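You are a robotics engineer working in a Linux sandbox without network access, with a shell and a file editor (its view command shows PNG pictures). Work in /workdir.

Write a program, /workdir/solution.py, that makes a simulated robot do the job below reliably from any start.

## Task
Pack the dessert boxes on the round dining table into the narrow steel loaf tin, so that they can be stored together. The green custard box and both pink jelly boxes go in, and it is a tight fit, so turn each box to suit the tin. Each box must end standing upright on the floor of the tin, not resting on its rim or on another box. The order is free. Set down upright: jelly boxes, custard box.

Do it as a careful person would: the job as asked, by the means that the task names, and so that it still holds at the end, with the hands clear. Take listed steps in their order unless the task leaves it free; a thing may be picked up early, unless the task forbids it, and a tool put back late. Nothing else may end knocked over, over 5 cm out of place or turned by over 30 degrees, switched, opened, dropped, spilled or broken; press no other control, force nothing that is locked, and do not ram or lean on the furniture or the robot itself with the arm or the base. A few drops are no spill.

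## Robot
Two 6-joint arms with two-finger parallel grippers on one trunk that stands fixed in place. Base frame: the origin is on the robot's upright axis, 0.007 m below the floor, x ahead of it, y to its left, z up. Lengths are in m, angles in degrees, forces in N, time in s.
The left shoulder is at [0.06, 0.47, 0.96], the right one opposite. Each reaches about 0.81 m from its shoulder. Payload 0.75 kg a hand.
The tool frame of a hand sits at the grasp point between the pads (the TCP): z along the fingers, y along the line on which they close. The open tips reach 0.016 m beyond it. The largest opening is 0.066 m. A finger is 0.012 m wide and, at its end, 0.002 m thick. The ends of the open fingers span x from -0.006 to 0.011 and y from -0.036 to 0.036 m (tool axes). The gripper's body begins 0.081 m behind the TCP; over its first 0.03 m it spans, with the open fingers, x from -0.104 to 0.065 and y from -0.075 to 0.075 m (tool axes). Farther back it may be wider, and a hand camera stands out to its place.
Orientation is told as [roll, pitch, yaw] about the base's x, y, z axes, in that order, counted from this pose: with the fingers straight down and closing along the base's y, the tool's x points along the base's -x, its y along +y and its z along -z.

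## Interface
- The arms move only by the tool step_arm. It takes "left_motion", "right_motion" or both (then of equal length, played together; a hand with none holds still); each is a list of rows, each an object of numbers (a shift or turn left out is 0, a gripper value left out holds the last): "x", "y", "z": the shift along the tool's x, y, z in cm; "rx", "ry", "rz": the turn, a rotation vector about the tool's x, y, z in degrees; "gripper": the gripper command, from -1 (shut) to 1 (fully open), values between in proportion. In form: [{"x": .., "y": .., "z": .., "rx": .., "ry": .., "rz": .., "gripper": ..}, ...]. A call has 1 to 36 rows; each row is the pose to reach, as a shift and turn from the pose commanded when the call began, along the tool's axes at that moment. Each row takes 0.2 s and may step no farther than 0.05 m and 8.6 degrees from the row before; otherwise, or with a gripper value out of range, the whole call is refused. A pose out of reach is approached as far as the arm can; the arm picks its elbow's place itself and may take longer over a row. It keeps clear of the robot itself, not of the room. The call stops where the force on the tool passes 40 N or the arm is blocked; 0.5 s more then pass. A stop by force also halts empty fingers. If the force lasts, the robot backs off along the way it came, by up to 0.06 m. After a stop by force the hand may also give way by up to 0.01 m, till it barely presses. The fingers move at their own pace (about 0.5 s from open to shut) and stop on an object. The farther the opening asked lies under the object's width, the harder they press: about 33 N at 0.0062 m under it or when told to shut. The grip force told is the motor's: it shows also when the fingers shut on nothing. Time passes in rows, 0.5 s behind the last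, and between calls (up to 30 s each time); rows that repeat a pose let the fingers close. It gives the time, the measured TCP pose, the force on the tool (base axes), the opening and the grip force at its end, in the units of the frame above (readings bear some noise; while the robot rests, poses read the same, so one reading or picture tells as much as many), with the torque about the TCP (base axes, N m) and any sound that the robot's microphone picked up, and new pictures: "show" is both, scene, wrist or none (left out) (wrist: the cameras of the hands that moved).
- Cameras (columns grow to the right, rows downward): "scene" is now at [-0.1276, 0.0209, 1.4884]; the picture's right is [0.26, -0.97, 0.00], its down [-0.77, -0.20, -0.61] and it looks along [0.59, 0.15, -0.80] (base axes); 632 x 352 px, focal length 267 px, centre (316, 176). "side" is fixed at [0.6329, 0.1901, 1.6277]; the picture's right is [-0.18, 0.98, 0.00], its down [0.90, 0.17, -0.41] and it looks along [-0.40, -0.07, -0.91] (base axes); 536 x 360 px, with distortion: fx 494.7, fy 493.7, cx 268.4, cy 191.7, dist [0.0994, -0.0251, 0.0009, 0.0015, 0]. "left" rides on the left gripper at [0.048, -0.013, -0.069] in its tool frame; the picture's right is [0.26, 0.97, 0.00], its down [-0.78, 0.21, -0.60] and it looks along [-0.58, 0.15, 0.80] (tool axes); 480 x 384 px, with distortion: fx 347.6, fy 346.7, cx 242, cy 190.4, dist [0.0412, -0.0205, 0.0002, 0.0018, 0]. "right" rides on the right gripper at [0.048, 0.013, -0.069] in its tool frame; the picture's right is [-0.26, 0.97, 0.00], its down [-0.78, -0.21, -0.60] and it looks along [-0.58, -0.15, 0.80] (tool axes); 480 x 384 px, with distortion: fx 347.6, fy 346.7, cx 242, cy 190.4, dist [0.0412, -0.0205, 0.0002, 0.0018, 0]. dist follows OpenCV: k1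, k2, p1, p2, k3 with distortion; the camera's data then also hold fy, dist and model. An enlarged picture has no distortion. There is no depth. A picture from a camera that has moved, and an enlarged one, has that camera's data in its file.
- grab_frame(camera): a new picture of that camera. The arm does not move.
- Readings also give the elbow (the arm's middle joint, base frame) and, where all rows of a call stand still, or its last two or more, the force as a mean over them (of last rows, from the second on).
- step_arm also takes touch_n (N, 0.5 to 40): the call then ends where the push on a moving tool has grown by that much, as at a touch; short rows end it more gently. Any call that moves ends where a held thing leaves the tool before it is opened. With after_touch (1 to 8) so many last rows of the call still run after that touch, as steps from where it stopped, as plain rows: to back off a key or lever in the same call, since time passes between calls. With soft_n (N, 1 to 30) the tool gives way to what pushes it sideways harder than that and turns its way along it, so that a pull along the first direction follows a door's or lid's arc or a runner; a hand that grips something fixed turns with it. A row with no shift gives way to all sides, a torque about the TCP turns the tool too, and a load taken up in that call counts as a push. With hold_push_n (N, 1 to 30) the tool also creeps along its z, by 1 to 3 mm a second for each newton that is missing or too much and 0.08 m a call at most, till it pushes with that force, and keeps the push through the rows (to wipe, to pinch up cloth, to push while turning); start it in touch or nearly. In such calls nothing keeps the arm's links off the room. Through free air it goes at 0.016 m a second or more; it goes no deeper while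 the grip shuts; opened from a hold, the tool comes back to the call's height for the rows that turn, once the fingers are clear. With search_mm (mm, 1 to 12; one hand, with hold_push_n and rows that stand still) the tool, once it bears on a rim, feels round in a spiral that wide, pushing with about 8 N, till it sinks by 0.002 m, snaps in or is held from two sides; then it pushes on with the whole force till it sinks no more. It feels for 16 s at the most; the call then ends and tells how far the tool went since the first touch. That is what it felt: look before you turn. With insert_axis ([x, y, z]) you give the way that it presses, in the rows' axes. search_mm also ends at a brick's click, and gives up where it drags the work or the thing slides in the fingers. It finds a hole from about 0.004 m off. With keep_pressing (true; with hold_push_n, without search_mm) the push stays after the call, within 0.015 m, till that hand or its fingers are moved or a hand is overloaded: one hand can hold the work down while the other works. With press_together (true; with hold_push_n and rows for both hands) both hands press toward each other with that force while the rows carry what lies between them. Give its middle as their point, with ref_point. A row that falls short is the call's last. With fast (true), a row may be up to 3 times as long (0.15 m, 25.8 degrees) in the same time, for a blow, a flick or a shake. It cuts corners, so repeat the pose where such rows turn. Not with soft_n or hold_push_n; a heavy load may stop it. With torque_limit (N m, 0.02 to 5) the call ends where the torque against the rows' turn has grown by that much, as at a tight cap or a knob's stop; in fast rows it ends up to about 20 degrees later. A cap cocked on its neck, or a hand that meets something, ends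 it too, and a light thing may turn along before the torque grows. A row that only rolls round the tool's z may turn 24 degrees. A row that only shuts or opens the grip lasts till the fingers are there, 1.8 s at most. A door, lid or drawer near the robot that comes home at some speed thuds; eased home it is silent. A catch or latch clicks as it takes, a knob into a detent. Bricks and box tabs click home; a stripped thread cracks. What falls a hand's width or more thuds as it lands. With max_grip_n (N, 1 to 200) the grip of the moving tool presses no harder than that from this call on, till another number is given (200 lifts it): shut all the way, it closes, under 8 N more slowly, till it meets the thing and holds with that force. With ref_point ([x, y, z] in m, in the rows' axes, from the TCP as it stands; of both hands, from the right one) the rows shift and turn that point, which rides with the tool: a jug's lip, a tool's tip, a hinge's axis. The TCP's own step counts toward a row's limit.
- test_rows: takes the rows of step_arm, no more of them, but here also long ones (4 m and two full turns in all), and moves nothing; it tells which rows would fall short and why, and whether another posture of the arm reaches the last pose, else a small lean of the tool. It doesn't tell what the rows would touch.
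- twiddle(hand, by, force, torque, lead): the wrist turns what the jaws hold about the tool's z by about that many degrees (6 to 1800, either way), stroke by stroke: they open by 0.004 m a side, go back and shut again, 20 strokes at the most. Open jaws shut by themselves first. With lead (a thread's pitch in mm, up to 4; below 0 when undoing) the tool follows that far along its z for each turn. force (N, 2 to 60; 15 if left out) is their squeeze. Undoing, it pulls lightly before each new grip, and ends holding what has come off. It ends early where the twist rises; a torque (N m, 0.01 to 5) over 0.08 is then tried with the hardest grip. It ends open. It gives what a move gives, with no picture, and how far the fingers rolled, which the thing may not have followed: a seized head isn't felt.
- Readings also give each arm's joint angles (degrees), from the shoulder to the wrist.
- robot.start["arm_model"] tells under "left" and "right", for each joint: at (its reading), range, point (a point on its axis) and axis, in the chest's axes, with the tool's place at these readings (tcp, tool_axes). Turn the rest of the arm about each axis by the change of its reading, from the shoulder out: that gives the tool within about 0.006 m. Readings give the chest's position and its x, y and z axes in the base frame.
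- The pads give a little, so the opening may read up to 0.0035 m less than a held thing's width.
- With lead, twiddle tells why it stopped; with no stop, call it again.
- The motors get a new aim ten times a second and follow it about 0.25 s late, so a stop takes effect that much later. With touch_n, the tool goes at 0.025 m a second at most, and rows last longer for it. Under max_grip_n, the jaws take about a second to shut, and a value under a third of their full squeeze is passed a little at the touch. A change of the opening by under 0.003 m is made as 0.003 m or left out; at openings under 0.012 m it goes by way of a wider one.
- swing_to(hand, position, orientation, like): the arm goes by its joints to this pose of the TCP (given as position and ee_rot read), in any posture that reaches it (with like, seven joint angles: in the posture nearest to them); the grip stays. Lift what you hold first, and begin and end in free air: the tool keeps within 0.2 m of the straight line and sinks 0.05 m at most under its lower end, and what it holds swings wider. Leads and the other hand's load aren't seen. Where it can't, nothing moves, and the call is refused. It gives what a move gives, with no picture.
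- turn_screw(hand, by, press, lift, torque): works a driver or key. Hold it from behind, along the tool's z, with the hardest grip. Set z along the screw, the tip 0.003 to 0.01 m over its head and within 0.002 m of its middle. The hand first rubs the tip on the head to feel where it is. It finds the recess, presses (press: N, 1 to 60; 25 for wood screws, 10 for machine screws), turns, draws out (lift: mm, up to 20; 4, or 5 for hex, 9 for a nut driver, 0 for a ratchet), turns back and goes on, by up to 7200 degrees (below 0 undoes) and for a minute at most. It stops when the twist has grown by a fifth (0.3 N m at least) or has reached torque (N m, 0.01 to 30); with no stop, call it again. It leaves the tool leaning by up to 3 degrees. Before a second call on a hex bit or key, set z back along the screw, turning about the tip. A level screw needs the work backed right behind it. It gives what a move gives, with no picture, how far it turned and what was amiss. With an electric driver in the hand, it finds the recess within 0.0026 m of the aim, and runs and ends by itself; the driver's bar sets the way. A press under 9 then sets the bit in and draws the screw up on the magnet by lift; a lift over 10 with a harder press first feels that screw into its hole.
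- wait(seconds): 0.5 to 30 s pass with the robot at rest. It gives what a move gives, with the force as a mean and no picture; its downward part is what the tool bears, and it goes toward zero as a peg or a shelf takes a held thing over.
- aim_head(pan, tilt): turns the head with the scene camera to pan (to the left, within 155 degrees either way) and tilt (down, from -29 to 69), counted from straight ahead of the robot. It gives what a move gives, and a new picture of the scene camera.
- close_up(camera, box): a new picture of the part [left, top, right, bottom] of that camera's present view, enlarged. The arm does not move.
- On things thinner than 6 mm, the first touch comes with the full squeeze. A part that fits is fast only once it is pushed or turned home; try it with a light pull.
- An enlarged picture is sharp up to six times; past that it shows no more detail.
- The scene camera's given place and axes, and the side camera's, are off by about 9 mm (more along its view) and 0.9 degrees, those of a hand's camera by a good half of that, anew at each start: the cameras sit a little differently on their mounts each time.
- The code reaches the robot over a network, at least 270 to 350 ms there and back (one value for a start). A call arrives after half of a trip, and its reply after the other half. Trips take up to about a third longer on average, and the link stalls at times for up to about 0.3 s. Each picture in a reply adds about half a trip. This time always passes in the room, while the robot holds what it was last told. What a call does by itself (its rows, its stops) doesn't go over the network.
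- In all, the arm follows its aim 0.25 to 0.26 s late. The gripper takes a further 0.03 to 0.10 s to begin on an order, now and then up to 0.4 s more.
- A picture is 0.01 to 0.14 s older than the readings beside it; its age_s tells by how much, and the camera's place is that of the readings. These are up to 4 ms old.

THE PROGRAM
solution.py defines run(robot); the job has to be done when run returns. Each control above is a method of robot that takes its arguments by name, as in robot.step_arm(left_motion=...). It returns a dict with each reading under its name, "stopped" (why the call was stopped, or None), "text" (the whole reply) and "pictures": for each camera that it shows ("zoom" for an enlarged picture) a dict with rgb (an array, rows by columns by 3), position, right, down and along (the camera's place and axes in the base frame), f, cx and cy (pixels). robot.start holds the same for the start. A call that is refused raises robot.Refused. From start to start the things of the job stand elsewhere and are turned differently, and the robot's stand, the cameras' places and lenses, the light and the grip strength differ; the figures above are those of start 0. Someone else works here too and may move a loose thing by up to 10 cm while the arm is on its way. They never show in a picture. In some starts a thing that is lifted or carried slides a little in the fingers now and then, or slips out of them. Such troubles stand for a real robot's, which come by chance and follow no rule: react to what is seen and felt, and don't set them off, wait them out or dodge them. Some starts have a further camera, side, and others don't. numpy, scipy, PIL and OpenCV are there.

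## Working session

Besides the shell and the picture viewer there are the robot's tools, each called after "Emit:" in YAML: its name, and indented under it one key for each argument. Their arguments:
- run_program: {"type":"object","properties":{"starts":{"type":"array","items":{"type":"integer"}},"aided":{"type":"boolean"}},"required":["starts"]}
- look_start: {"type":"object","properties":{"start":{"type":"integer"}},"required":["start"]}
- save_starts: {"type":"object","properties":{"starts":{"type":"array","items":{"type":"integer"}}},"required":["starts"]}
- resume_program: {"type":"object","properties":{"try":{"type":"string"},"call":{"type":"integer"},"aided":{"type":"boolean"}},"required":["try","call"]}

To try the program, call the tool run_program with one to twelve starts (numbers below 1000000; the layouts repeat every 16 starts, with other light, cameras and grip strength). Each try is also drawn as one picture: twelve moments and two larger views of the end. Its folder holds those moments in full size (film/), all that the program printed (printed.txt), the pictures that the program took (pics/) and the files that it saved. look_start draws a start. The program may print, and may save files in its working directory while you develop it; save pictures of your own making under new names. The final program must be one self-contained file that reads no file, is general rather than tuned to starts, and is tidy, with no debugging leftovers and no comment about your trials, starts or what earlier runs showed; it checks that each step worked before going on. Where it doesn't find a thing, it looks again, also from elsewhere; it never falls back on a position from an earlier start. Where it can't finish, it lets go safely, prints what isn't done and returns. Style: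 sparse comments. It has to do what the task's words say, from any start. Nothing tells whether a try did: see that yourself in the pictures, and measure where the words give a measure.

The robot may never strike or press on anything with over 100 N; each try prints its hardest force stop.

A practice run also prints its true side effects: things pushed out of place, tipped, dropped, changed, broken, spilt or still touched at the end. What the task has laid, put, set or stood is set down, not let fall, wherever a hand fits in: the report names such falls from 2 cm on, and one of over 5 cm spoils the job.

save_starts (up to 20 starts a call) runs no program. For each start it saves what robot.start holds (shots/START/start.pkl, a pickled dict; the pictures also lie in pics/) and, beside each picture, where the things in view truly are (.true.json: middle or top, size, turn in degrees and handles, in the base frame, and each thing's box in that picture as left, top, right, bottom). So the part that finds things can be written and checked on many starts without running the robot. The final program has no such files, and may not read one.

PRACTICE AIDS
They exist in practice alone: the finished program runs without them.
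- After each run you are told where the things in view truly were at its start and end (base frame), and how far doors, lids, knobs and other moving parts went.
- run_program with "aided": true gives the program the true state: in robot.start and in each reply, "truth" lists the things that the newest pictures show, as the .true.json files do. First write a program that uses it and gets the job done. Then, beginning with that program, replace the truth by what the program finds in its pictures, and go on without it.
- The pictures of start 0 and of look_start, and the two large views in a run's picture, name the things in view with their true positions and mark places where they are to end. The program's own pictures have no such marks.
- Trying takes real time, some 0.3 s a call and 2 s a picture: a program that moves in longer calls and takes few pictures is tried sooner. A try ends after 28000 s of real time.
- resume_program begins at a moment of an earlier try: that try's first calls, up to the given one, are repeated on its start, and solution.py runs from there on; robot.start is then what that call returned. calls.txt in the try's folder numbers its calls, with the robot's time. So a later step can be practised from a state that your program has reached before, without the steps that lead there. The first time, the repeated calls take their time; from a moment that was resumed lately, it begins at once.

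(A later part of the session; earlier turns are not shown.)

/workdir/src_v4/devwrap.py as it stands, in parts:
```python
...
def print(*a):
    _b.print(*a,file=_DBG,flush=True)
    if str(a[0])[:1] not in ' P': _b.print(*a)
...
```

```bash
cd /workdir && sed -n 485,985p final_v4.py
```

```text
# ---------------------------------------------------------------- arms

class Arm:
    """One arm, moved in the frame of its own readings."""

    ELBOW_OFFSET = 11.3
    # Degrees by which friction lets each joint trail its command.
    FRICTION = np.array([0.05, 0.9, 0.25, 0.0, 0.12, 0.0])
    # Below this elbow angle, the joints' friction can read as a force large enough to stop the arm.
    NEARLY_STRAIGHT = 56

    def __init__(self, robot, side):
        self.robot, self.side = robot, side
        self.sign = 1 if side == 'left' else -1
        model = robot.start['arm_model'][side]
        points = np.array(model['point'])
        self.shoulder = points[1] + robot.start['chest position']
        self.upper = np.linalg.norm(points[3] - points[1])
        self.fore = np.linalg.norm(points[5] - points[3])
        self.hand = np.linalg.norm(model['tcp'] - points[5])
        self.limits = np.array(model['range'])[[0, 1, 3, 4, 5, 6]]
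        self.read(robot.start)
        self.command = self.pose.copy()
        self.slack = np.zeros(6)
        self.bias = np.zeros(6)
        self.stiff = False
        first = View(robot.start['pictures'].get(side) or robot.grab_frame(camera=side)['pictures'][side])
        self.nominal_mount = self.mount = inverse(self.pose) @ first.frame
        self.backdrop = np.zeros(first.shape, np.float32)
        self.calibrate(first)

    def calibrate(self, view):
        """Finds the camera's true place on the hand from the fingertips, which stay dark in all pictures."""
        if self.width > MAX_OPENING - 0.001:
            self.backdrop = np.maximum(self.backdrop, view.rgb.max(axis=-1))
            view.frame = self.nominal_mount
            shift, contrast = mount_error(view, self.backdrop)
            if contrast > 0.45:
                self.mount = shifted(self.nominal_mount, shift)
        view.frame = self.pose @ self.mount

    def look(self, balance=None):
        view = View(self.robot.grab_frame(camera=self.side)['pictures'][self.side], balance)
        self.pose = view.frame @ inverse(self.nominal_mount)
        view.frame = self.pose @ self.mount
        return view

    @property
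    def seen_pose(self):
        """The tool's pose as the head camera would tell it."""
        return nudged(self.pose, self.bias)

    def reading_for(self, seen_pose):
        return nudged(seen_pose, -self.bias)

    def read(self, reply):
        angles = Rotation.from_euler('xyz', reply[self.side + '_ee_rot'], degrees=True)
        self.pose = pose(angles.as_matrix() @ FINGERS_DOWN, reply[self.side + '_position'])
        self.width = reply[self.side + '_width']

    def joints(self, tool):
        """Joint angles for a tool pose, and the reach left over (m)."""
        wrist = tool[:3, 3] - self.hand * tool[:3, 2] - self.shoulder
        span = np.linalg.norm(wrist)
        bend = np.arccos(np.clip((span ** 2 - self.upper ** 2 - self.fore ** 2) / (2 * self.upper * self.fore), -1, 1))
        swing = np.degrees(np.arctan2(wrist[1], wrist[0]))
        pitch = np.degrees(np.arctan2(np.hypot(*wrist[:2]), wrist[2])
                           - np.arctan2(self.fore * np.sin(bend), self.upper + self.fore * np.cos(bend)))
        bend = np.degrees(bend)
        rest = (turn(UP * swing) @ turn([0, pitch + bend, 0])).T @ tool[:3, :3]
        wrist_angles = np.degrees([np.arctan2(rest[1, 2], rest[0, 2]), np.arccos(np.clip(rest[2, 2], -1, 1)),
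                                   np.arctan2(rest[2, 1], -rest[2, 0])])
        angles = np.r_[swing, pitch - self.ELBOW_OFFSET, bend + self.ELBOW_OFFSET, wrist_angles]
        return angles, self.upper + self.fore - span

    def elbow_at(self, angles):
        return self.shoulder + self.upper * turn(UP * angles[0]) @ turn([0, angles[1] + self.ELBOW_OFFSET, 0]) @ UP

    def tool_at(self, angles):
        forearm = turn(UP * angles[0]) @ turn([0, angles[1] + angles[2], 0])
        tool = forearm @ turn(UP * angles[3]) @ turn([0, angles[4], 0]) @ turn(UP * angles[5])
        return pose(tool, self.elbow_at(angles) + self.fore * forearm[:, 2] + self.hand * tool[:, 2])

    def blocks(self):
        """Cuboids around the arm and its hand, where the head camera sees them."""
        tool = self.seen_pose
        elbow, wrist = self.elbow_at(self.joints(tool)[0]), apply(tool, UP * -self.hand)
        return hand_blocks(tool, self.width) + [rod(self.shoulder, elbow, 0.09), rod(elbow, wrist, 0.05)]

    def within_reach(self, tool, spare=0.002):
        """The pose, drawn level toward the shoulder as far as needed."""
        for _ in range(100):
            if self.joints(tool)[1] >= spare:
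                break
            inward = (self.shoulder - tool[:3, 3] + self.hand * tool[:3, 2]) * [1, 1, 0]
            tool = shifted(tool, 0.002 * unit(inward))
        return tool

    def ease(self, tool):
        """Reach left over (m); negative where the pose is out of reach or near a joint's limit."""
        angles, spare = self.joints(tool)
        room = min((angles - self.limits[:, 0]).min(), (self.limits[:, 1] - angles).min(), angles[4] - 12)
        return min(spare, room * 0.002)

    def strain(self, ease):
        """A cost for working with so little reach left."""
        return (max(0.03 - ease, 0) / 0.011) ** 2 + (250 if self.stiff else 50) * max(0.045 - ease, 0)

    def burden(self, frame):
        """A cost for lifting a box so far out that the shoulder may stall."""
        return (200 if self.stiff else 40) * max(np.linalg.norm(frame[:2, 3] - self.shoulder[:2]) - 0.64, 0)

    def path(self, start, goal, pace, turn_pace):
        """Poses on the straight way to the goal, turning the way round that the wrist allows."""
        change = goal[:3, :3] @ start[:3, :3].T
        shortest = np.degrees(np.arctan2(change[1, 0] - change[0, 1], change[0, 0] + change[1, 1]))
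        rest = turn_vector(turn(-UP * shortest) @ change)
        first, last = self.joints(start)[0], self.joints(goal)[0]
        by_joints = (last[0] - last[5]) - (first[0] - first[5])
        spin = by_joints + wrap(shortest - by_joints)
        shift = goal[:3, 3] - start[:3, 3]
        elbow_pace = 0.0025 * first[2] * last[2]
        count = int(np.ceil(max(np.linalg.norm(shift) / pace, np.hypot(spin, np.linalg.norm(rest)) / turn_pace,
                                abs(last[2] - first[2]) / elbow_pace, 1)))
        return [pose(turn(UP * spin * part) @ turn(rest * part) @ start[:3, :3], start[:3, 3] + shift * part)
                for part in np.arange(1, count + 1) / count]

    def bent(self, tool, shoulder_and_elbow):
        """The pose, shifted so that these two joints stand at the given angles."""
        angles = self.joints(tool)[0]
        angles[1:3] = shoulder_and_elbow
        return shifted(tool, apply(self.tool_at(angles), UP * -self.hand) - apply(tool, UP * -self.hand))

    def arched(self, start, way):
        """The way, arched so that shoulder and elbow rise and then sink together: their friction cancels out."""
        first = self.joints(start)[0][1:3]
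        angles = [self.joints(tool)[0][1:3] for tool in way]
        end = next((index for index, (_, elbow) in enumerate(angles) if elbow > self.NEARLY_STRAIGHT), len(way) - 1)
        rise, bend = (angles[end] - first) * [-1, 1]
        if first[1] > self.NEARLY_STRAIGHT or rise < 0.3:
            return way
        top = angles[end] - np.array([0.12, 1]) * max(bend + 0.6 + 0.1 * rise, 0)
        steps = np.vstack([np.linspace(low, high, int(np.abs(high - low).max() / 2) + 2)
                           for low, high in ((first - [0, 0.6], top), (top, angles[end]))])
        tools = [nudged(start, part * difference(way[end], start)) for part in np.linspace(0, 1, len(steps))]
        return list(map(self.bent, tools, steps)) + way[end + 1:]

    def play(self, commands, opening=None, **options):
        """Commands the poses in turn; raises Setback where the arm is stopped."""
        poses = [self.command]
        for command in commands:
            poses += self.path(poses[-1], self.within_reach(command, 0.001), 0.048, 8.4)
        for begin in range(1, len(poses), 36):
            batch, rows = poses[begin:begin + 36], []
            for target in batch:
                step = inverse(self.command) @ target
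                values = np.r_[step[:3, 3] * 100, turn_vector(step[:3, :3])].round(4)
                rows.append(dict(zip(('x', 'y', 'z', 'rx', 'ry', 'rz'), values.tolist())))
                if opening is not None:
                    rows[-1]['gripper'] = float(np.clip(2 * opening / MAX_OPENING - 1, -1, 1))
            try:
                reply = self.robot.step_arm(**{self.side + '_motion': rows}, **options)
            except self.robot.Refused as refusal:
                raise Setback(f'a move was refused: {refusal}') from refusal
            self.read(reply)
            if reply['stopped']:
                self.command, self.slack = self.pose.copy(), np.zeros(6)
                self.stiff |= 'force' in reply['stopped'] and self.joints(self.pose)[0][2] < self.NEARLY_STRAIGHT
                raise Setback(reply['stopped'])
            self.command = batch[-1]

    def move(self, *goals, pace=0.03, gain=1.0, straight=False, **options):
        """Goes through the goals, leading the command by as much as the arm will trail it."""
        lead = difference(self.command, self.pose)
        poses = [self.pose]
        for goal in goals:
            way = self.path(poses[-1], nudged(goal, (gain - 1) * difference(goal, poses[-1])), pace, 7.0)
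            poses += self.arched(poses[-1], way) if self.stiff and not straight else way
        angles = [self.joints(tool)[0] for tool in poses]
        slack, commands = self.slack, []
        for before, after in zip(angles, angles[1:]):
            slack = np.clip(slack + 6 * (after - before), -self.FRICTION, self.FRICTION)
            commands.append(nudged(self.tool_at(after + slack - self.slack), lead))
        self.slack = slack
        self.play(commands + commands[-1:], **options)

    def settle(self, goal, within=0.0015, pace=0.015):
        for gain in (1.0, 1.0, 0.7, 0.7):
            distance, angle = apart(goal, self.pose)
            if distance < within and angle < max(0.7, 300 * within):
                return
            self.move(goal, pace=pace, gain=gain)
        if apart(goal, self.pose)[0] > within + 0.006:
            raise Setback(f'the {self.side} hand does not get to its place')

    def set_opening(self, opening, **options):
        self.play([self.command], opening, **options)


# ---------------------------------------------------------------- the table

class Box:
    def __init__(self, kind, frame, clearly_seen=True):
        self.kind, self.size, self.frame, self.clearly_seen = kind, SIZES[kind], frame, clearly_seen

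    def block(self, margin=0.0):
        return self.frame, self.size + 2 * margin

    def lid(self):
        return apply(self.frame, lattice(self.size * [1, 1, 0], 0.01) + UP * self.size[2] / 2)

    @property
    def upright(self):
        return self.clearly_seen and lean(self.frame) < 10


class Table:
    """What the head camera shows of the tin and the boxes, in that camera's own version of the base frame."""

    COUNTS = {'custard': 1, 'jelly': 2}
    USUAL_HEIGHT = 0.75
    MIDDLE_OF_REACH = (0.42, 0.04)

    def __init__(self, robot):
        self.robot = robot
        self.camera = self.wide = self.tin = None
        self.height = self.USUAL_HEIGHT
        self.boxes = []

    def aim(self, pan, tilt):
        self.camera = View(self.robot.aim_head(pan=pan, tilt=tilt)['pictures']['scene'])

    def zoom(self, point, radius, rebalance=False):
        limit = np.array(self.camera.shape[::-1])
        half = np.minimum(radius * self.camera.scale(point) * limit / limit[1], limit / 2)
        middle = np.clip(self.camera.project(point), half, limit - half)
        box = np.round(np.r_[middle - half, middle + half]).astype(int).tolist()
        picture = self.robot.close_up(camera='scene', box=box)['pictures']['zoom']
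        return View(picture, None if rebalance else self.wide.balance)

    def survey(self, cover=(), held=None, glances=()):
        """Finds the tin and the boxes anew; cover lists what stands in the way, glances are views from elsewhere."""
        self.wide = self.zoom(np.r_[self.MIDDLE_OF_REACH, self.height + 0.04], 0.3, rebalance=True)
        cover = list(cover) + ([held.block(0.004)] if held else [])
        self.find_tin(cover)
        earlier = self.boxes
        self.boxes = [box for box in earlier if box is held or hidden(box.lid(), self.wide.eye, cover).mean() > 0.5]
        for view, (kind, count) in itertools.product([self.wide, *glances], self.COUNTS.items()):
            ruled_out = [held.block(0.03)] if held and held.kind == kind else []
            for _ in range(count + 3):
                same = [box.block(0.004) for box in self.boxes if box.kind == kind]
                spots = [view.at_height(patch.mean(axis=0), self.height + SIZES[kind][2] / 2)
                         for patch in patches(view, kind, 5, 50, same + ruled_out)]
                spots = [spot for spot in spots if 0.12 < spot[0] < 0.9 and abs(spot[1]) < 0.65]
                if len(same) == count or not spots:
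                    break
                box = self.find_box(kind, spots[0], cover, same + ruled_out, earlier)
                if box:
                    self.boxes.append(box)
                else:
                    ruled_out.append((pose(position=spots[0]), np.full(3, 0.07)))

    def fit_tin(self, view, guess, cover, search=0.012):
        spread = [0.03, 0.03, 0.03 if self.tin is None else 0, 0, 0, 5]
        return Fit(view, RimOutline(), guess, spread, cover, search=search, reach=0.008)

    def find_tin(self, cover):
        if self.tin is not None and self.fit_tin(self.wide, self.tin, cover, 0).seen < 3.5:
            return
        guesses = tin_candidates(self.wide, self.height, 6) + ([] if self.tin is None else [self.tin])
        rough = sorted((self.fit_tin(self.wide, guess, cover) for guess in guesses),
                       key=lambda fit: -fit.support * np.sqrt(fit.seen))
        for guess in rough[:3]:
            fit = self.fit_tin(self.zoom(guess.frame[:3, 3] + UP * 0.03, 0.115), guess.frame, cover)
            if fit.support > 0.66 and fit.seen > 2.5:
                self.tin, self.height = fit.frame, fit.frame[2, 3] - TIN_SIZE[2] / 2
                return
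        raise Setback('the tin is not to be seen')

    def find_box(self, kind, spot, cover, without, earlier):
        view = self.zoom(spot, 0.11)
        found = patches(view, kind, 9, 300, without)
        if not found:
            return None
        patch = min(found, key=lambda pixels: np.linalg.norm(pixels.mean(axis=0) - view.project(spot)))
        light = view.rgb[patch[:, 1], patch[:, 0]].max(axis=1)
        light /= np.percentile(light, 95)
        # The dim part of the patch may be the box's reflection in the tin.
        sure, top = patch[light > 0.55], patch[light > 0.75]
        cover = cover + self.obstacles()

        def refined(frame, search=0.025):
            fit = Fit(view, BoxOutline(kind), frame, [0.02, 0.02, 0.003, 0.5, 0.5, 8], cover, search=search)
            stray = np.mean(~silhouette(view, [(fit.frame, SIZES[kind] + 0.003)])[sure[:, 1], sure[:, 0]])
            return fit.merit - min(stray, 0.2), fit.frame

        def resting_on(face):
            half = np.abs(face[2]) @ SIZES[kind] / 2
            middle = self.height + 0.002 + half
            centre = view.at_height((patch.min(axis=0) + patch.max(axis=0)) / 2, middle)
            under_top = view.at_height((top.min(axis=0) + top.max(axis=0)) / 2, middle + half) - UP * half
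            turns = [turn(UP * yaw) @ face for yaw in range(0, 180, 10)]
            starts = [wrap_patch(view, kind, patch, pose(turned, centre), [0.05, 0.05, 0, 0, 0, 1]) for turned in turns]
            return map(refined, starts + [pose(self.tin[:3, :3] @ turned, under_top) for turned in turns])

        fits = [refined(box.frame, 0.008) for box in earlier
                if box.kind == kind and self.stands(box) and np.linalg.norm(box.frame[:3, 3] - spot) < 0.06]
        for face, handicap in (([0, 0, 0], 0), ([0, 90, 0], 0.1), ([90, 0, 0], 0.1)):
            if max((merit for merit, _ in fits), default=0) < 0.93 - handicap:
                fits += [(merit - handicap, frame) for merit, frame in resting_on(turn(face))]
        merit, frame = max(fits, key=lambda entry: entry[0])
        if merit < 0.5 or (colour_share(view, kind, frame, cover) or 0) < 0.45:
            return None
        return self.grounded(Box(kind, frame, merit > 0.7), view)

    def grounded(self, box, view):
        """Levels a standing box and slides it along the line of sight onto what it stands on."""
        if self.stands(box):
            middle = self.height + self.in_tin(box) * TIN_FLOOR[2] + box.size[2] / 2
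            box.frame = pose(turn(UP * heading(box.frame)), view.at_height(view.project(box.frame[:3, 3]), middle))
        return box

    def has_moved(self, box, cover):
        view = self.zoom(box.frame[:3, 3], 0.11)
        fit = Fit(view, BoxOutline(box.kind), box.frame, [0.004, 0.004, 0.003, 0.5, 0.5, 2],
                  cover + self.obstacles(box), reach=0.004)
        return fit.seen > 1.5 and fit.support < 0.65

    def stands(self, box):
        return box.upright and abs(box.frame[2, 3] - box.size[2] / 2 - self.height) < 0.015

    def footprint(self, box):
        """The box's corners in the tin's frame."""
        return apply(inverse(self.tin) @ box.frame, corners(box.size))[:, :2]

    def in_tin(self, box):
        return self.stands(box) and (np.abs(self.footprint(box)) < TIN_SIZE[:2] / 2).all()

    def obstacles(self, but=None):
        return [stand_block()] + tin_blocks(self.tin) + [box.block() for box in self.boxes if box is not but]

    def is_bare(self, spot, radius):
        """Whether the picture shows nothing but table top around a spot."""
        def around(centre, half):
            return lattice([2 * half, 2 * half, 0], 0.01) + np.r_[centre[:2], self.height]

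        def shades(points):
            colours = self.wide.sample(self.wide.project(points)[None])[0]
            return np.log(colours[~hidden(points, self.wide.eye, self.obstacles())] + 10)

        excess = shades(around(spot, radius)) - np.median(shades(around(self.tin[:3, 3], 0.2)), axis=0)
        if not len(excess) or hidden(around(spot, radius), self.wide.eye, [stand_block()]).any():
            return False
        return np.mean((np.ptp(excess, axis=1) < 0.13) & (excess.mean(axis=1) > -0.6)) > 0.93


# ---------------------------------------------------------------- planning

Grip = collections.namedtuple('Grip', 'flip tilt depth skew', defaults=[0])
Way = collections.namedtuple('Way', 'cost arm grip end target')


def hold_for(size, grip):
    """The tool's pose on a box: fingers on its broad faces, leaning about the line on which they close.

    Fingers that are skewed against the faces only fit round the near end.
    """
    hold = pose(turn(UP * grip.flip) @ FINGERS_DOWN @ turn([0, -grip.tilt, 0]), [0, 0, size[2] / 2 - grip.depth])
    if not grip.skew:
        return hold
    ahead = np.array([np.sign(hold[0, 2]), 0, 0])
    return pose(turn(UP * grip.skew), ahead * (0.011 - size[0] / 2)) @ shifted(hold, ahead * -0.006)


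def least_cost(ways):
    return min((way.cost for way in ways), default=np.inf)


class Planner:
    """Chooses the arm, the hold and the place for a box."""

    ENDS = {'jelly': (1, -1), 'custard': (0,)}
    GRIPS = [Grip(*values) for values in itertools.product((0, 180), range(-70, 36, 5), (0.018, 0.003))]

    def __init__(self, table, arms):
        self.table, self.arms = table, arms
        self.failed_holds = []

    def slot(self, box, end):
        """A box's place in the tin: across one end (+1 or -1), or lengthwise between the others (0)."""
        table = self.table
        along = end * (TIN_FLOOR[0] / 2 - box.size[1] / 2 - 0.012)
        if end == 0:
            spans = [table.footprint(other)[:, 0] for other in table.boxes if other is not box and table.in_tin(other)]
            low = max([span.max() for span in spans if span.mean() < 0], default=-0.06)
            high = min([span.min() for span in spans if span.mean() > 0], default=0.06)
            along = (low + high) / 2
        return table.tin @ pose(turn(UP * 90 * abs(end)), [along, 0, (box.size[2] - TIN_SIZE[2]) / 2 + TIN_FLOOR[2]])

    def misplacement(self, box):
        """How far a box is from its nearest slot (m), a turn counting as the way that its ends go."""
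        return min(apart(slot, box.frame)[0] + np.radians(abs(wrap(heading(slot) - heading(box.frame), 180))) * 0.04
                   for slot in (self.slot(box, end) for end in self.ENDS[box.kind]))

    def free_slots(self, box, margin):
        """The (end, frame) of each slot that has room for the box, both ways round."""
        others = [other.block() for other in self.table.boxes if other is not box]
        slots = {end: self.slot(box, end) for end in self.ENDS[box.kind]}
        return [(end, slot @ pose(turn(UP * flip))) for end, slot in slots.items() for flip in (0, 180)
                if clearance(apply(slot, lattice(box.size, 0.015)), others) > margin]

    def mistrust(self, tool):
        """An extra cost for a hold like those that have failed more than once."""
        return 2 * max(sum(np.dot(apart(tool, other), [25, 0.1]) < 1 for other in self.failed_holds) - 1, 0)

    def costs(self, box, frame, in_tin=False):
        """How awkward each workable (arm, grip) is for a box standing at frame."""
        result = {}
        obstacles = self.table.obstacles(box)
        lift = UP * (0.092 if box.kind == 'jelly' else 0.115)
        opening = round(box.size[1] + FINGER_PLAY, 3)
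        foot = apply(shifted(frame, lift), lattice(box.size * [1, 1, 0], 0.015) - UP * box.size[2] * 0.4)
        for arm, grip in itertools.product(self.arms, self.GRIPS):
            tool = frame @ hold_for(box.size, grip)
            reading = arm.reading_for(tool)
            ease = min(arm.ease(reading), arm.ease(shifted(reading, lift)))
            if ease < (0.008 if in_tin else 0.004):
                continue
            room = clearance(apply(tool, hand_points(opening)), obstacles)
            if room < 0.003:
                continue
            slant = ((grip.tilt + 5) / (30 if grip.tilt < 0 else 20)) ** 2
            twist = abs(arm.joints(reading)[0][5]) / 200
            cramp = 100 * max(0.012 - room, 0) + 150 * (0.018 - grip.depth)
            blind = in_tin and hidden(foot, self.table.camera.eye,
                                       hand_blocks(shifted(tool, lift), opening)).mean() > 0.9
            effort = arm.strain(ease) + arm.burden(frame)
            result[arm, grip] = slant + effort + twist + cramp + self.mistrust(tool) + 5 * blind
        return result

    def transfers(self, source, picks, targets):
        """All ways from a source to one of the targets."""
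        return [Way(cost + places[key] + np.dot(apart(source, frame), [3, 1 / 90]), *key, end, frame)
                for end, frame, places in targets for key, cost in picks.items() if key in places]

    def drags(self, box):
        """Ways to draw a box toward an arm, or to turn it so that its end points more toward that arm."""
        for arm, (most, draw) in itertools.product(self.arms, ((5, 0.06), (25, 0), (40, 0), (55, 0))):
            line = arm.shoulder - box.frame[:3, 3]
            angle = np.clip(wrap(np.degrees(np.arctan2(line[1], line[0])) - heading(box.frame), 180), -most, most)
            draw = np.copysign(draw, line @ box.frame[:3, 0])
            frames = [box.frame @ pose(turn(UP * part * angle), [part * draw, 0, 0]) for part in (0, 0.5, 1)]
            if not (self.table.is_bare(frames[-1][:2, 3], 0.05) if draw else abs(angle) > 15):
                continue
            ways = []
            for flip, tilt, skew in itertools.product((0, 180), (-40, -50, -60, -70), (8, 12, 16, 20)):
                grip = Grip(flip, tilt, 0.018, np.copysign(skew, angle))
                hold = hold_for(box.size, grip)
                ease = min(arm.ease(arm.reading_for(shifted(frame @ hold, UP * rise)))
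                           for frame in frames for rise in (0, 0.06))
                points = np.vstack([apply(hold, hand_points(MAX_OPENING)), lattice(box.size, 0.015)])
                swept = np.vstack([apply(frame, points) for frame in frames])
                if ease > 0.004 and clearance(swept, self.table.obstacles(box)) > 0.008:
                    cost = (skew / 10) ** 2 - tilt / 40 + arm.strain(ease - 0.01) + self.mistrust(box.frame @ hold)
                    ways.append(Way(cost, arm, grip, None, frames[-1]))
            if ways:
                yield min(ways, key=lambda way: way.cost)

    def resting_places(self, box, count=40):
        """Free places on the table, those best reached by both arms first."""
        table = self.table
        spots = sorted(np.mgrid[0.26:0.52:0.015, -0.3:0.3:0.015].reshape(2, -1).T,
                       key=lambda spot: max(np.linalg.norm(spot - arm.shoulder[:2]) for arm in self.arms))
        frames = (pose(turn(UP * (heading(box.frame) + yaw)), np.r_[spot, table.height + box.size[2] / 2])
                  for spot in spots if table.is_bare(spot, 0.065) for yaw in (0, 45, -45, 90, -90))
        free = (frame for frame in frames
                if clearance(apply(frame, lattice(box.size, 0.015)), table.obstacles(box)) > 0.03)
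        return list(itertools.islice(free, count))

    def plan(self, box):
        """The best way into the tin; where that is too awkward, to a pose on the table from which it is easier."""
        targets = [(end, frame, self.costs(box, frame, in_tin=True)) for end, frame in self.free_slots(box, 0.003)]
        picks = self.costs(box, box.frame)
        ways = self.transfers(box.frame, picks, targets)
        if targets and least_cost(ways) > 6:
            for frame in self.resting_places(box) if picks else ():
                costs = self.costs(box, frame)
                onward = least_cost(self.transfers(frame, costs, targets))
                ways += [way._replace(cost=way.cost + onward + 2)
                         for way in self.transfers(box.frame, picks, [(None, frame, costs)])]
            for way in self.drags(box):
                onward = least_cost(self.transfers(way.target, self.costs(box, way.target), targets))
                ways.append(way._replace(cost=way.cost + 3 + (onward if picks else min(onward, 50))))
        return min((way for way in ways if way.cost < np.inf), key=lambda way: way.cost, default=None)


# ---------------------------------------------------------------- handling

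def overhead(arm, table, tool):
```

```bash
cd /workdir && for d in runs/02[4-9]_* runs/032_*; do [ -f $d/dbg.txt ] && grep -H "PLAN" $d/dbg.txt | grep " 0.003 " | cut -c1-130; done; echo; cat runs/02[4-9]_*/dbg.txt | grep -c PLAN; cat p2.py; sed -n '/^def hand_points/,/^def /p;/^def hand_blocks/,/^def /p' final_v4.py; sed -n 1,60p final_v4.py
```

```text
runs/025_start1011/dbg.txt: #67 PLAN jelly 7.74 left 180 -20 0.003 0 1 <428 -6 794 y-1.0>
runs/025_start90909/dbg.txt: #168 PLAN jelly 9.42 left 180 -20 0.003 0 -1 <395 52 793 y4.0>
runs/029_start1011/dbg.txt: #68 PLAN jelly 7.74 left 180 -20 0.003 0 1 <428 -6 794 y-1.0>
runs/029_start1011/dbg.txt: #97 PLAN jelly 7.77 left 180 -20 0.003 0 1 <428 -6 794 y-1.0>
runs/029_start212/dbg.txt: #96 PLAN jelly 7.85 left 180 -20 0.003 0 1 <418 7 810 y5.1>
runs/029_start220/dbg.txt: #58 PLAN jelly 11.7 left 180 -20 0.003 0 1 <436 23 806 y5.0>
runs/029_start220/dbg.txt: #82 PLAN jelly 13.4 left 0 25 0.003 0 1 <436 23 806 y4.9>
runs/029_start30/dbg.txt: #8 PLAN jelly 7.58 left 0 -20 0.003 0 1 <509 93 801 y176.5>
runs/029_start30/dbg.txt: #63 PLAN jelly 8.28 right 180 -25 0.003 0 -1 <500 -53 801 y-3.5>
runs/029_start635/dbg.txt: #66 PLAN jelly 9.56 left 180 -35 0.003 0 1 <444 -40 808 y3.9>
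runs/029_start635/dbg.txt: #142 PLAN jelly 10.6 left 180 -35 0.003 0 1 <444 -40 808 y3.9>
runs/029_start87/dbg.txt: #186 PLAN jelly 7.72 right 180 -20 0.003 0 1 <437 -18 813 y0.5>
runs/032_start3011/dbg.txt: #64 PLAN jelly 7.74 left 0 -20 0.003 0 1 <433 4 805 y179.1>
runs/032_start66661/dbg.txt: #163 PLAN jelly 7.95 left 180 -15 0.003 0 -1 <435 39 799 y2.9>

47
import os; os.environ['OMP_NUM_THREADS']='1'; os.environ['OPENBLAS_NUM_THREADS']='1'
import pickle,glob,sys,time,numpy as np
from lib import *
from multiprocessing import Pool
class R: pass
L=pickle.load(open('runs/011_start78/log.pkl','rb')); r=R(); r.start=L[0][2]
cam=[View(rep['pictures']['scene']) for n,kw,rep in L if n=='aim_head'][0]; del L
def scene(x,y,yaw,h=0.752):
    arms=[Arm(r,s) for s in('left','right')]; t=Table(r); t.camera=t.wide=cam; t.height=h
    F=pose(turn(UP*yaw),[x,y,h]); t.tin=F@pose(turn(UP*90),UP*.035)
    t.boxes=[Box('jelly',F@pose(position=[.05,s*.22,.045])) for s in(1,-1)]+[Box('custard',F@pose(turn(UP*90),[.13,.06,.065]))]
    c=apply(F,[.3,0,0])[:2]; tm=apply(F,[.3,-.2,0])[:2]
    t.is_bare=lambda s,rad: np.linalg.norm(s-c)<0.5-rad and np.linalg.norm(s-tm)>.04+rad and s[0]-rad>.235
    for a in arms: a.stiff=a.side[0] in os.environ.get('STIFF','')
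    return t,arms
def work(a):
    t,arms=scene(*a); p=Planner(t,arms); s='%.2f %5.2f %2d'%a; t0=time.process_time()
    for i in range(7):
        plans=[]; pp=p.plan
        def spy(b):
            w=pp(b); plans.append(w); return w
        p.plan=spy; tr=next_transfer(p); del p.plan
        if not tr: break
        b=tr.box; s+=f"|{b.kind[0]}{tr.arm.side[0]} {','.join('%g'%(g*1000 if 0<abs(g)<1 else g) for g in tr.grip)}{'>' if tr.end is None else ''} c{min(w[0] for w in plans if w):.0f}"
        b.frame=tr.target
    return s+('' if all(map(t.in_tin,t.boxes)) else ' FAIL')
if __name__=='__main__':
    a=scene(.4,0,0)[1][0]; print(a.upper,a.fore,a.hand,a.limits.tolist())
    with Pool(2) as p: print('\n'.join(p.map(work,eval(sys.argv[1]),1)))
def hand_blocks(tool, width, fingers_only=False):
    spans = []
    for back, half, thick in ((0.016, 0.012, 0.007), (0.0, 0.016, 0.013), (-0.016, 0.02, 0.02),
                              (-0.032, 0.025, 0.03), (-0.048, 0.027, 0.038), (-0.064, 0.027, 0.042)):
        spans += [((-half, half), (side * width / 2, side * (width / 2 + thick)), (back - 0.017, back))
                  for side in (-1, 1)]
    if not fingers_only:
        spans += [((-0.034, 0.034), (-0.09, 0.09), (-0.104, -0.081)),
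                  ((0.04, 0.064), (-0.024, 0.024), (-0.086, -0.066)),
                  ((-0.106, -0.03), (-0.025, 0.025), (-0.145, -0.081)),
                  ((-0.04, 0.04), (-0.04, 0.04), (-0.235, -0.104))]
    return [(tool @ pose(position=np.mean(span, axis=1)), np.ptp(span, axis=1)) for span in spans]


@functools.lru_cache
def hand_points(width):
def hand_points(width):
    return np.vstack([apply(frame, lattice(size, 0.027)) for frame, size in hand_blocks(np.eye(4), width)])


# ---------------------------------------------------------------- pictures

def grey_balance(rgb):
"""Packs two jelly boxes and a custard box upright into a loaf tin.

The jelly boxes stand across the two ends of the tin, the custard box lengthwise between them.
"""
import collections
import functools
import itertools

import cv2
import numpy as np
from scipy import ndimage, optimize
from scipy.spatial.transform import Rotation

SIZES = {'jelly': np.array([0.078, 0.028, 0.090]), 'custard': np.array([0.090, 0.048, 0.130])}
TIN_SIZE = np.array([0.220, 0.110, 0.070])
TIN_FLOOR = np.array([0.198, 0.088, 0.004])
MAX_OPENING = 0.066
FINGER_PLAY = 0.014
FINGERTIP = 0.016
FINGERS_DOWN = np.diag([-1.0, 1.0, -1.0])
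UP = np.array([0.0, 0.0, 1.0])


class Setback(Exception):
    """A step did not work; the table has to be looked at again."""


# ---------------------------------------------------------------- geometry

def turn(vector):
    return cv2.Rodrigues(np.radians(np.asarray(vector, float)))[0]


def turn_vector(rotation):
    return Rotation.from_matrix(rotation).as_rotvec(degrees=True)


def pose(rotation=np.eye(3), position=(0, 0, 0)):
    result = np.eye(4)
    result[:3, :3], result[:3, 3] = rotation, position
    return result


def inverse(frame):
    return pose(frame[:3, :3].T, -frame[:3, :3].T @ frame[:3, 3])


def apply(frame, points):
    return np.asarray(points, float) @ frame[:3, :3].T + frame[:3, 3]


def shifted(frame, shift):
    return pose(frame[:3, :3], frame[:3, 3] + shift)


def at_level(frame, level):
    return shifted(frame, UP * (level - frame[2, 3]))


def nudged(frame, step):
```

```bash
cd /workdir && python3 - <<'E'
import glob,re,collections
import numpy as np
sl=[]
use=collections.defaultdict(list)
for f in sorted(glob.glob('runs/*/dbg.txt')):
    n=int(f.split('/')[1][:3]); st=int(re.search(r'start(\d+)',f).group(1))
    if n<15: continue
    for l in open(f):
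        m=re.search(r'hold \[(\S+) (\S+) (\S+)\|',l)
        if m and float(m.group(3))<-4: sl.append(float(m.group(3)))
        if 'PLAN' in l:
            p=l.split()
            use[st%16].append((n,st,p[2][0],p[4][0],p[6],p[7]))
print(sorted(sl))
for k in sorted(use):
    sh=[u for u in use[k] if u[5]!='0.018']
    print(k,len(use[k]),sh)
E
```

```text
[-29.5, -23.3, -11.8, -7.5, -7.1, -6.9, -6.4, -6.2, -6.0, -6.0, -5.9, -5.8, -5.6, -5.5, -5.4, -4.9, -4.8, -4.8, -4.7, -4.7, -4.7, -4.5, -4.4, -4.2]
1 4 []
3 24 [(22, 1011, 'j', 'l', '-20', '0.003'), (25, 1011, 'j', 'l', '-20', '0.003'), (29, 1011, 'j', 'l', '-20', '0.003'), (29, 1011, 'j', 'l', '-20', '0.003'), (32, 3011, 'j', 'l', '-20', '0.003')]
4 13 [(15, 212, 'j', 'l', '-20', '0.003'), (17, 212, 'j', 'l', '-20', '0.003'), (29, 212, 'j', 'l', '-20', '0.003')]
5 6 [(32, 66661, 'j', 'l', '-15', '0.003')]
7 13 [(18, 87, 'j', 'r', '-20', '0.003'), (18, 87, 'j', 'r', '-20', '0.003'), (29, 87, 'j', 'r', '-20', '0.003')]
9 8 []
10 4 []
11 5 [(29, 635, 'j', 'l', '-35', '0.003'), (29, 635, 'j', 'l', '-35', '0.003')]
12 9 [(15, 220, 'j', 'l', '-20', '0.003'), (29, 220, 'j', 'l', '-20', '0.003'), (29, 220, 'j', 'l', '25', '0.003')]
13 10 [(22, 90909, 'j', 'l', '-20', '0.003'), (25, 90909, 'j', 'l', '-20', '0.003')]
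14 58 [(15, 30, 'j', 'l', '-20', '0.003'), (15, 30, 'j', 'r', '-25', '0.003'), (15, 30, 'c', 'l', '-50', '0.003'), (15, 30, 'c', 'l', '-50', '0.003'), (15, 30, 'c', 'l', '-50', '0.003'), (15, 78, 'j', 'l', '-20', '0.003'), (15, 78, 'j', 'r', '-25', '0.003'), (17, 30, 'j', 'l', '-20', '0.003'), (17, 30, 'j', 'r', '-25', '0.003'), (17, 78, 'j', 'l', '-20', '0.003'), (17, 78, 'j', 'r', '-25', '0.003'), (18, 30, 'j', 'l', '-20', '0.003'), (18, 30, 'j', 'r', '-25', '0.003'), (18, 542, 'j', 'l', '-20', '0.003'), (18, 542, 'j', 'r', '-25', '0.003'), (18, 78, 'j', 'l', '-20', '0.003'), (18, 78, 'j', 'r', '-25', '0.003'), (29, 30, 'j', 'l', '-20', '0.003'), (29, 30, 'j', 'r', '-25', '0.003')]
```

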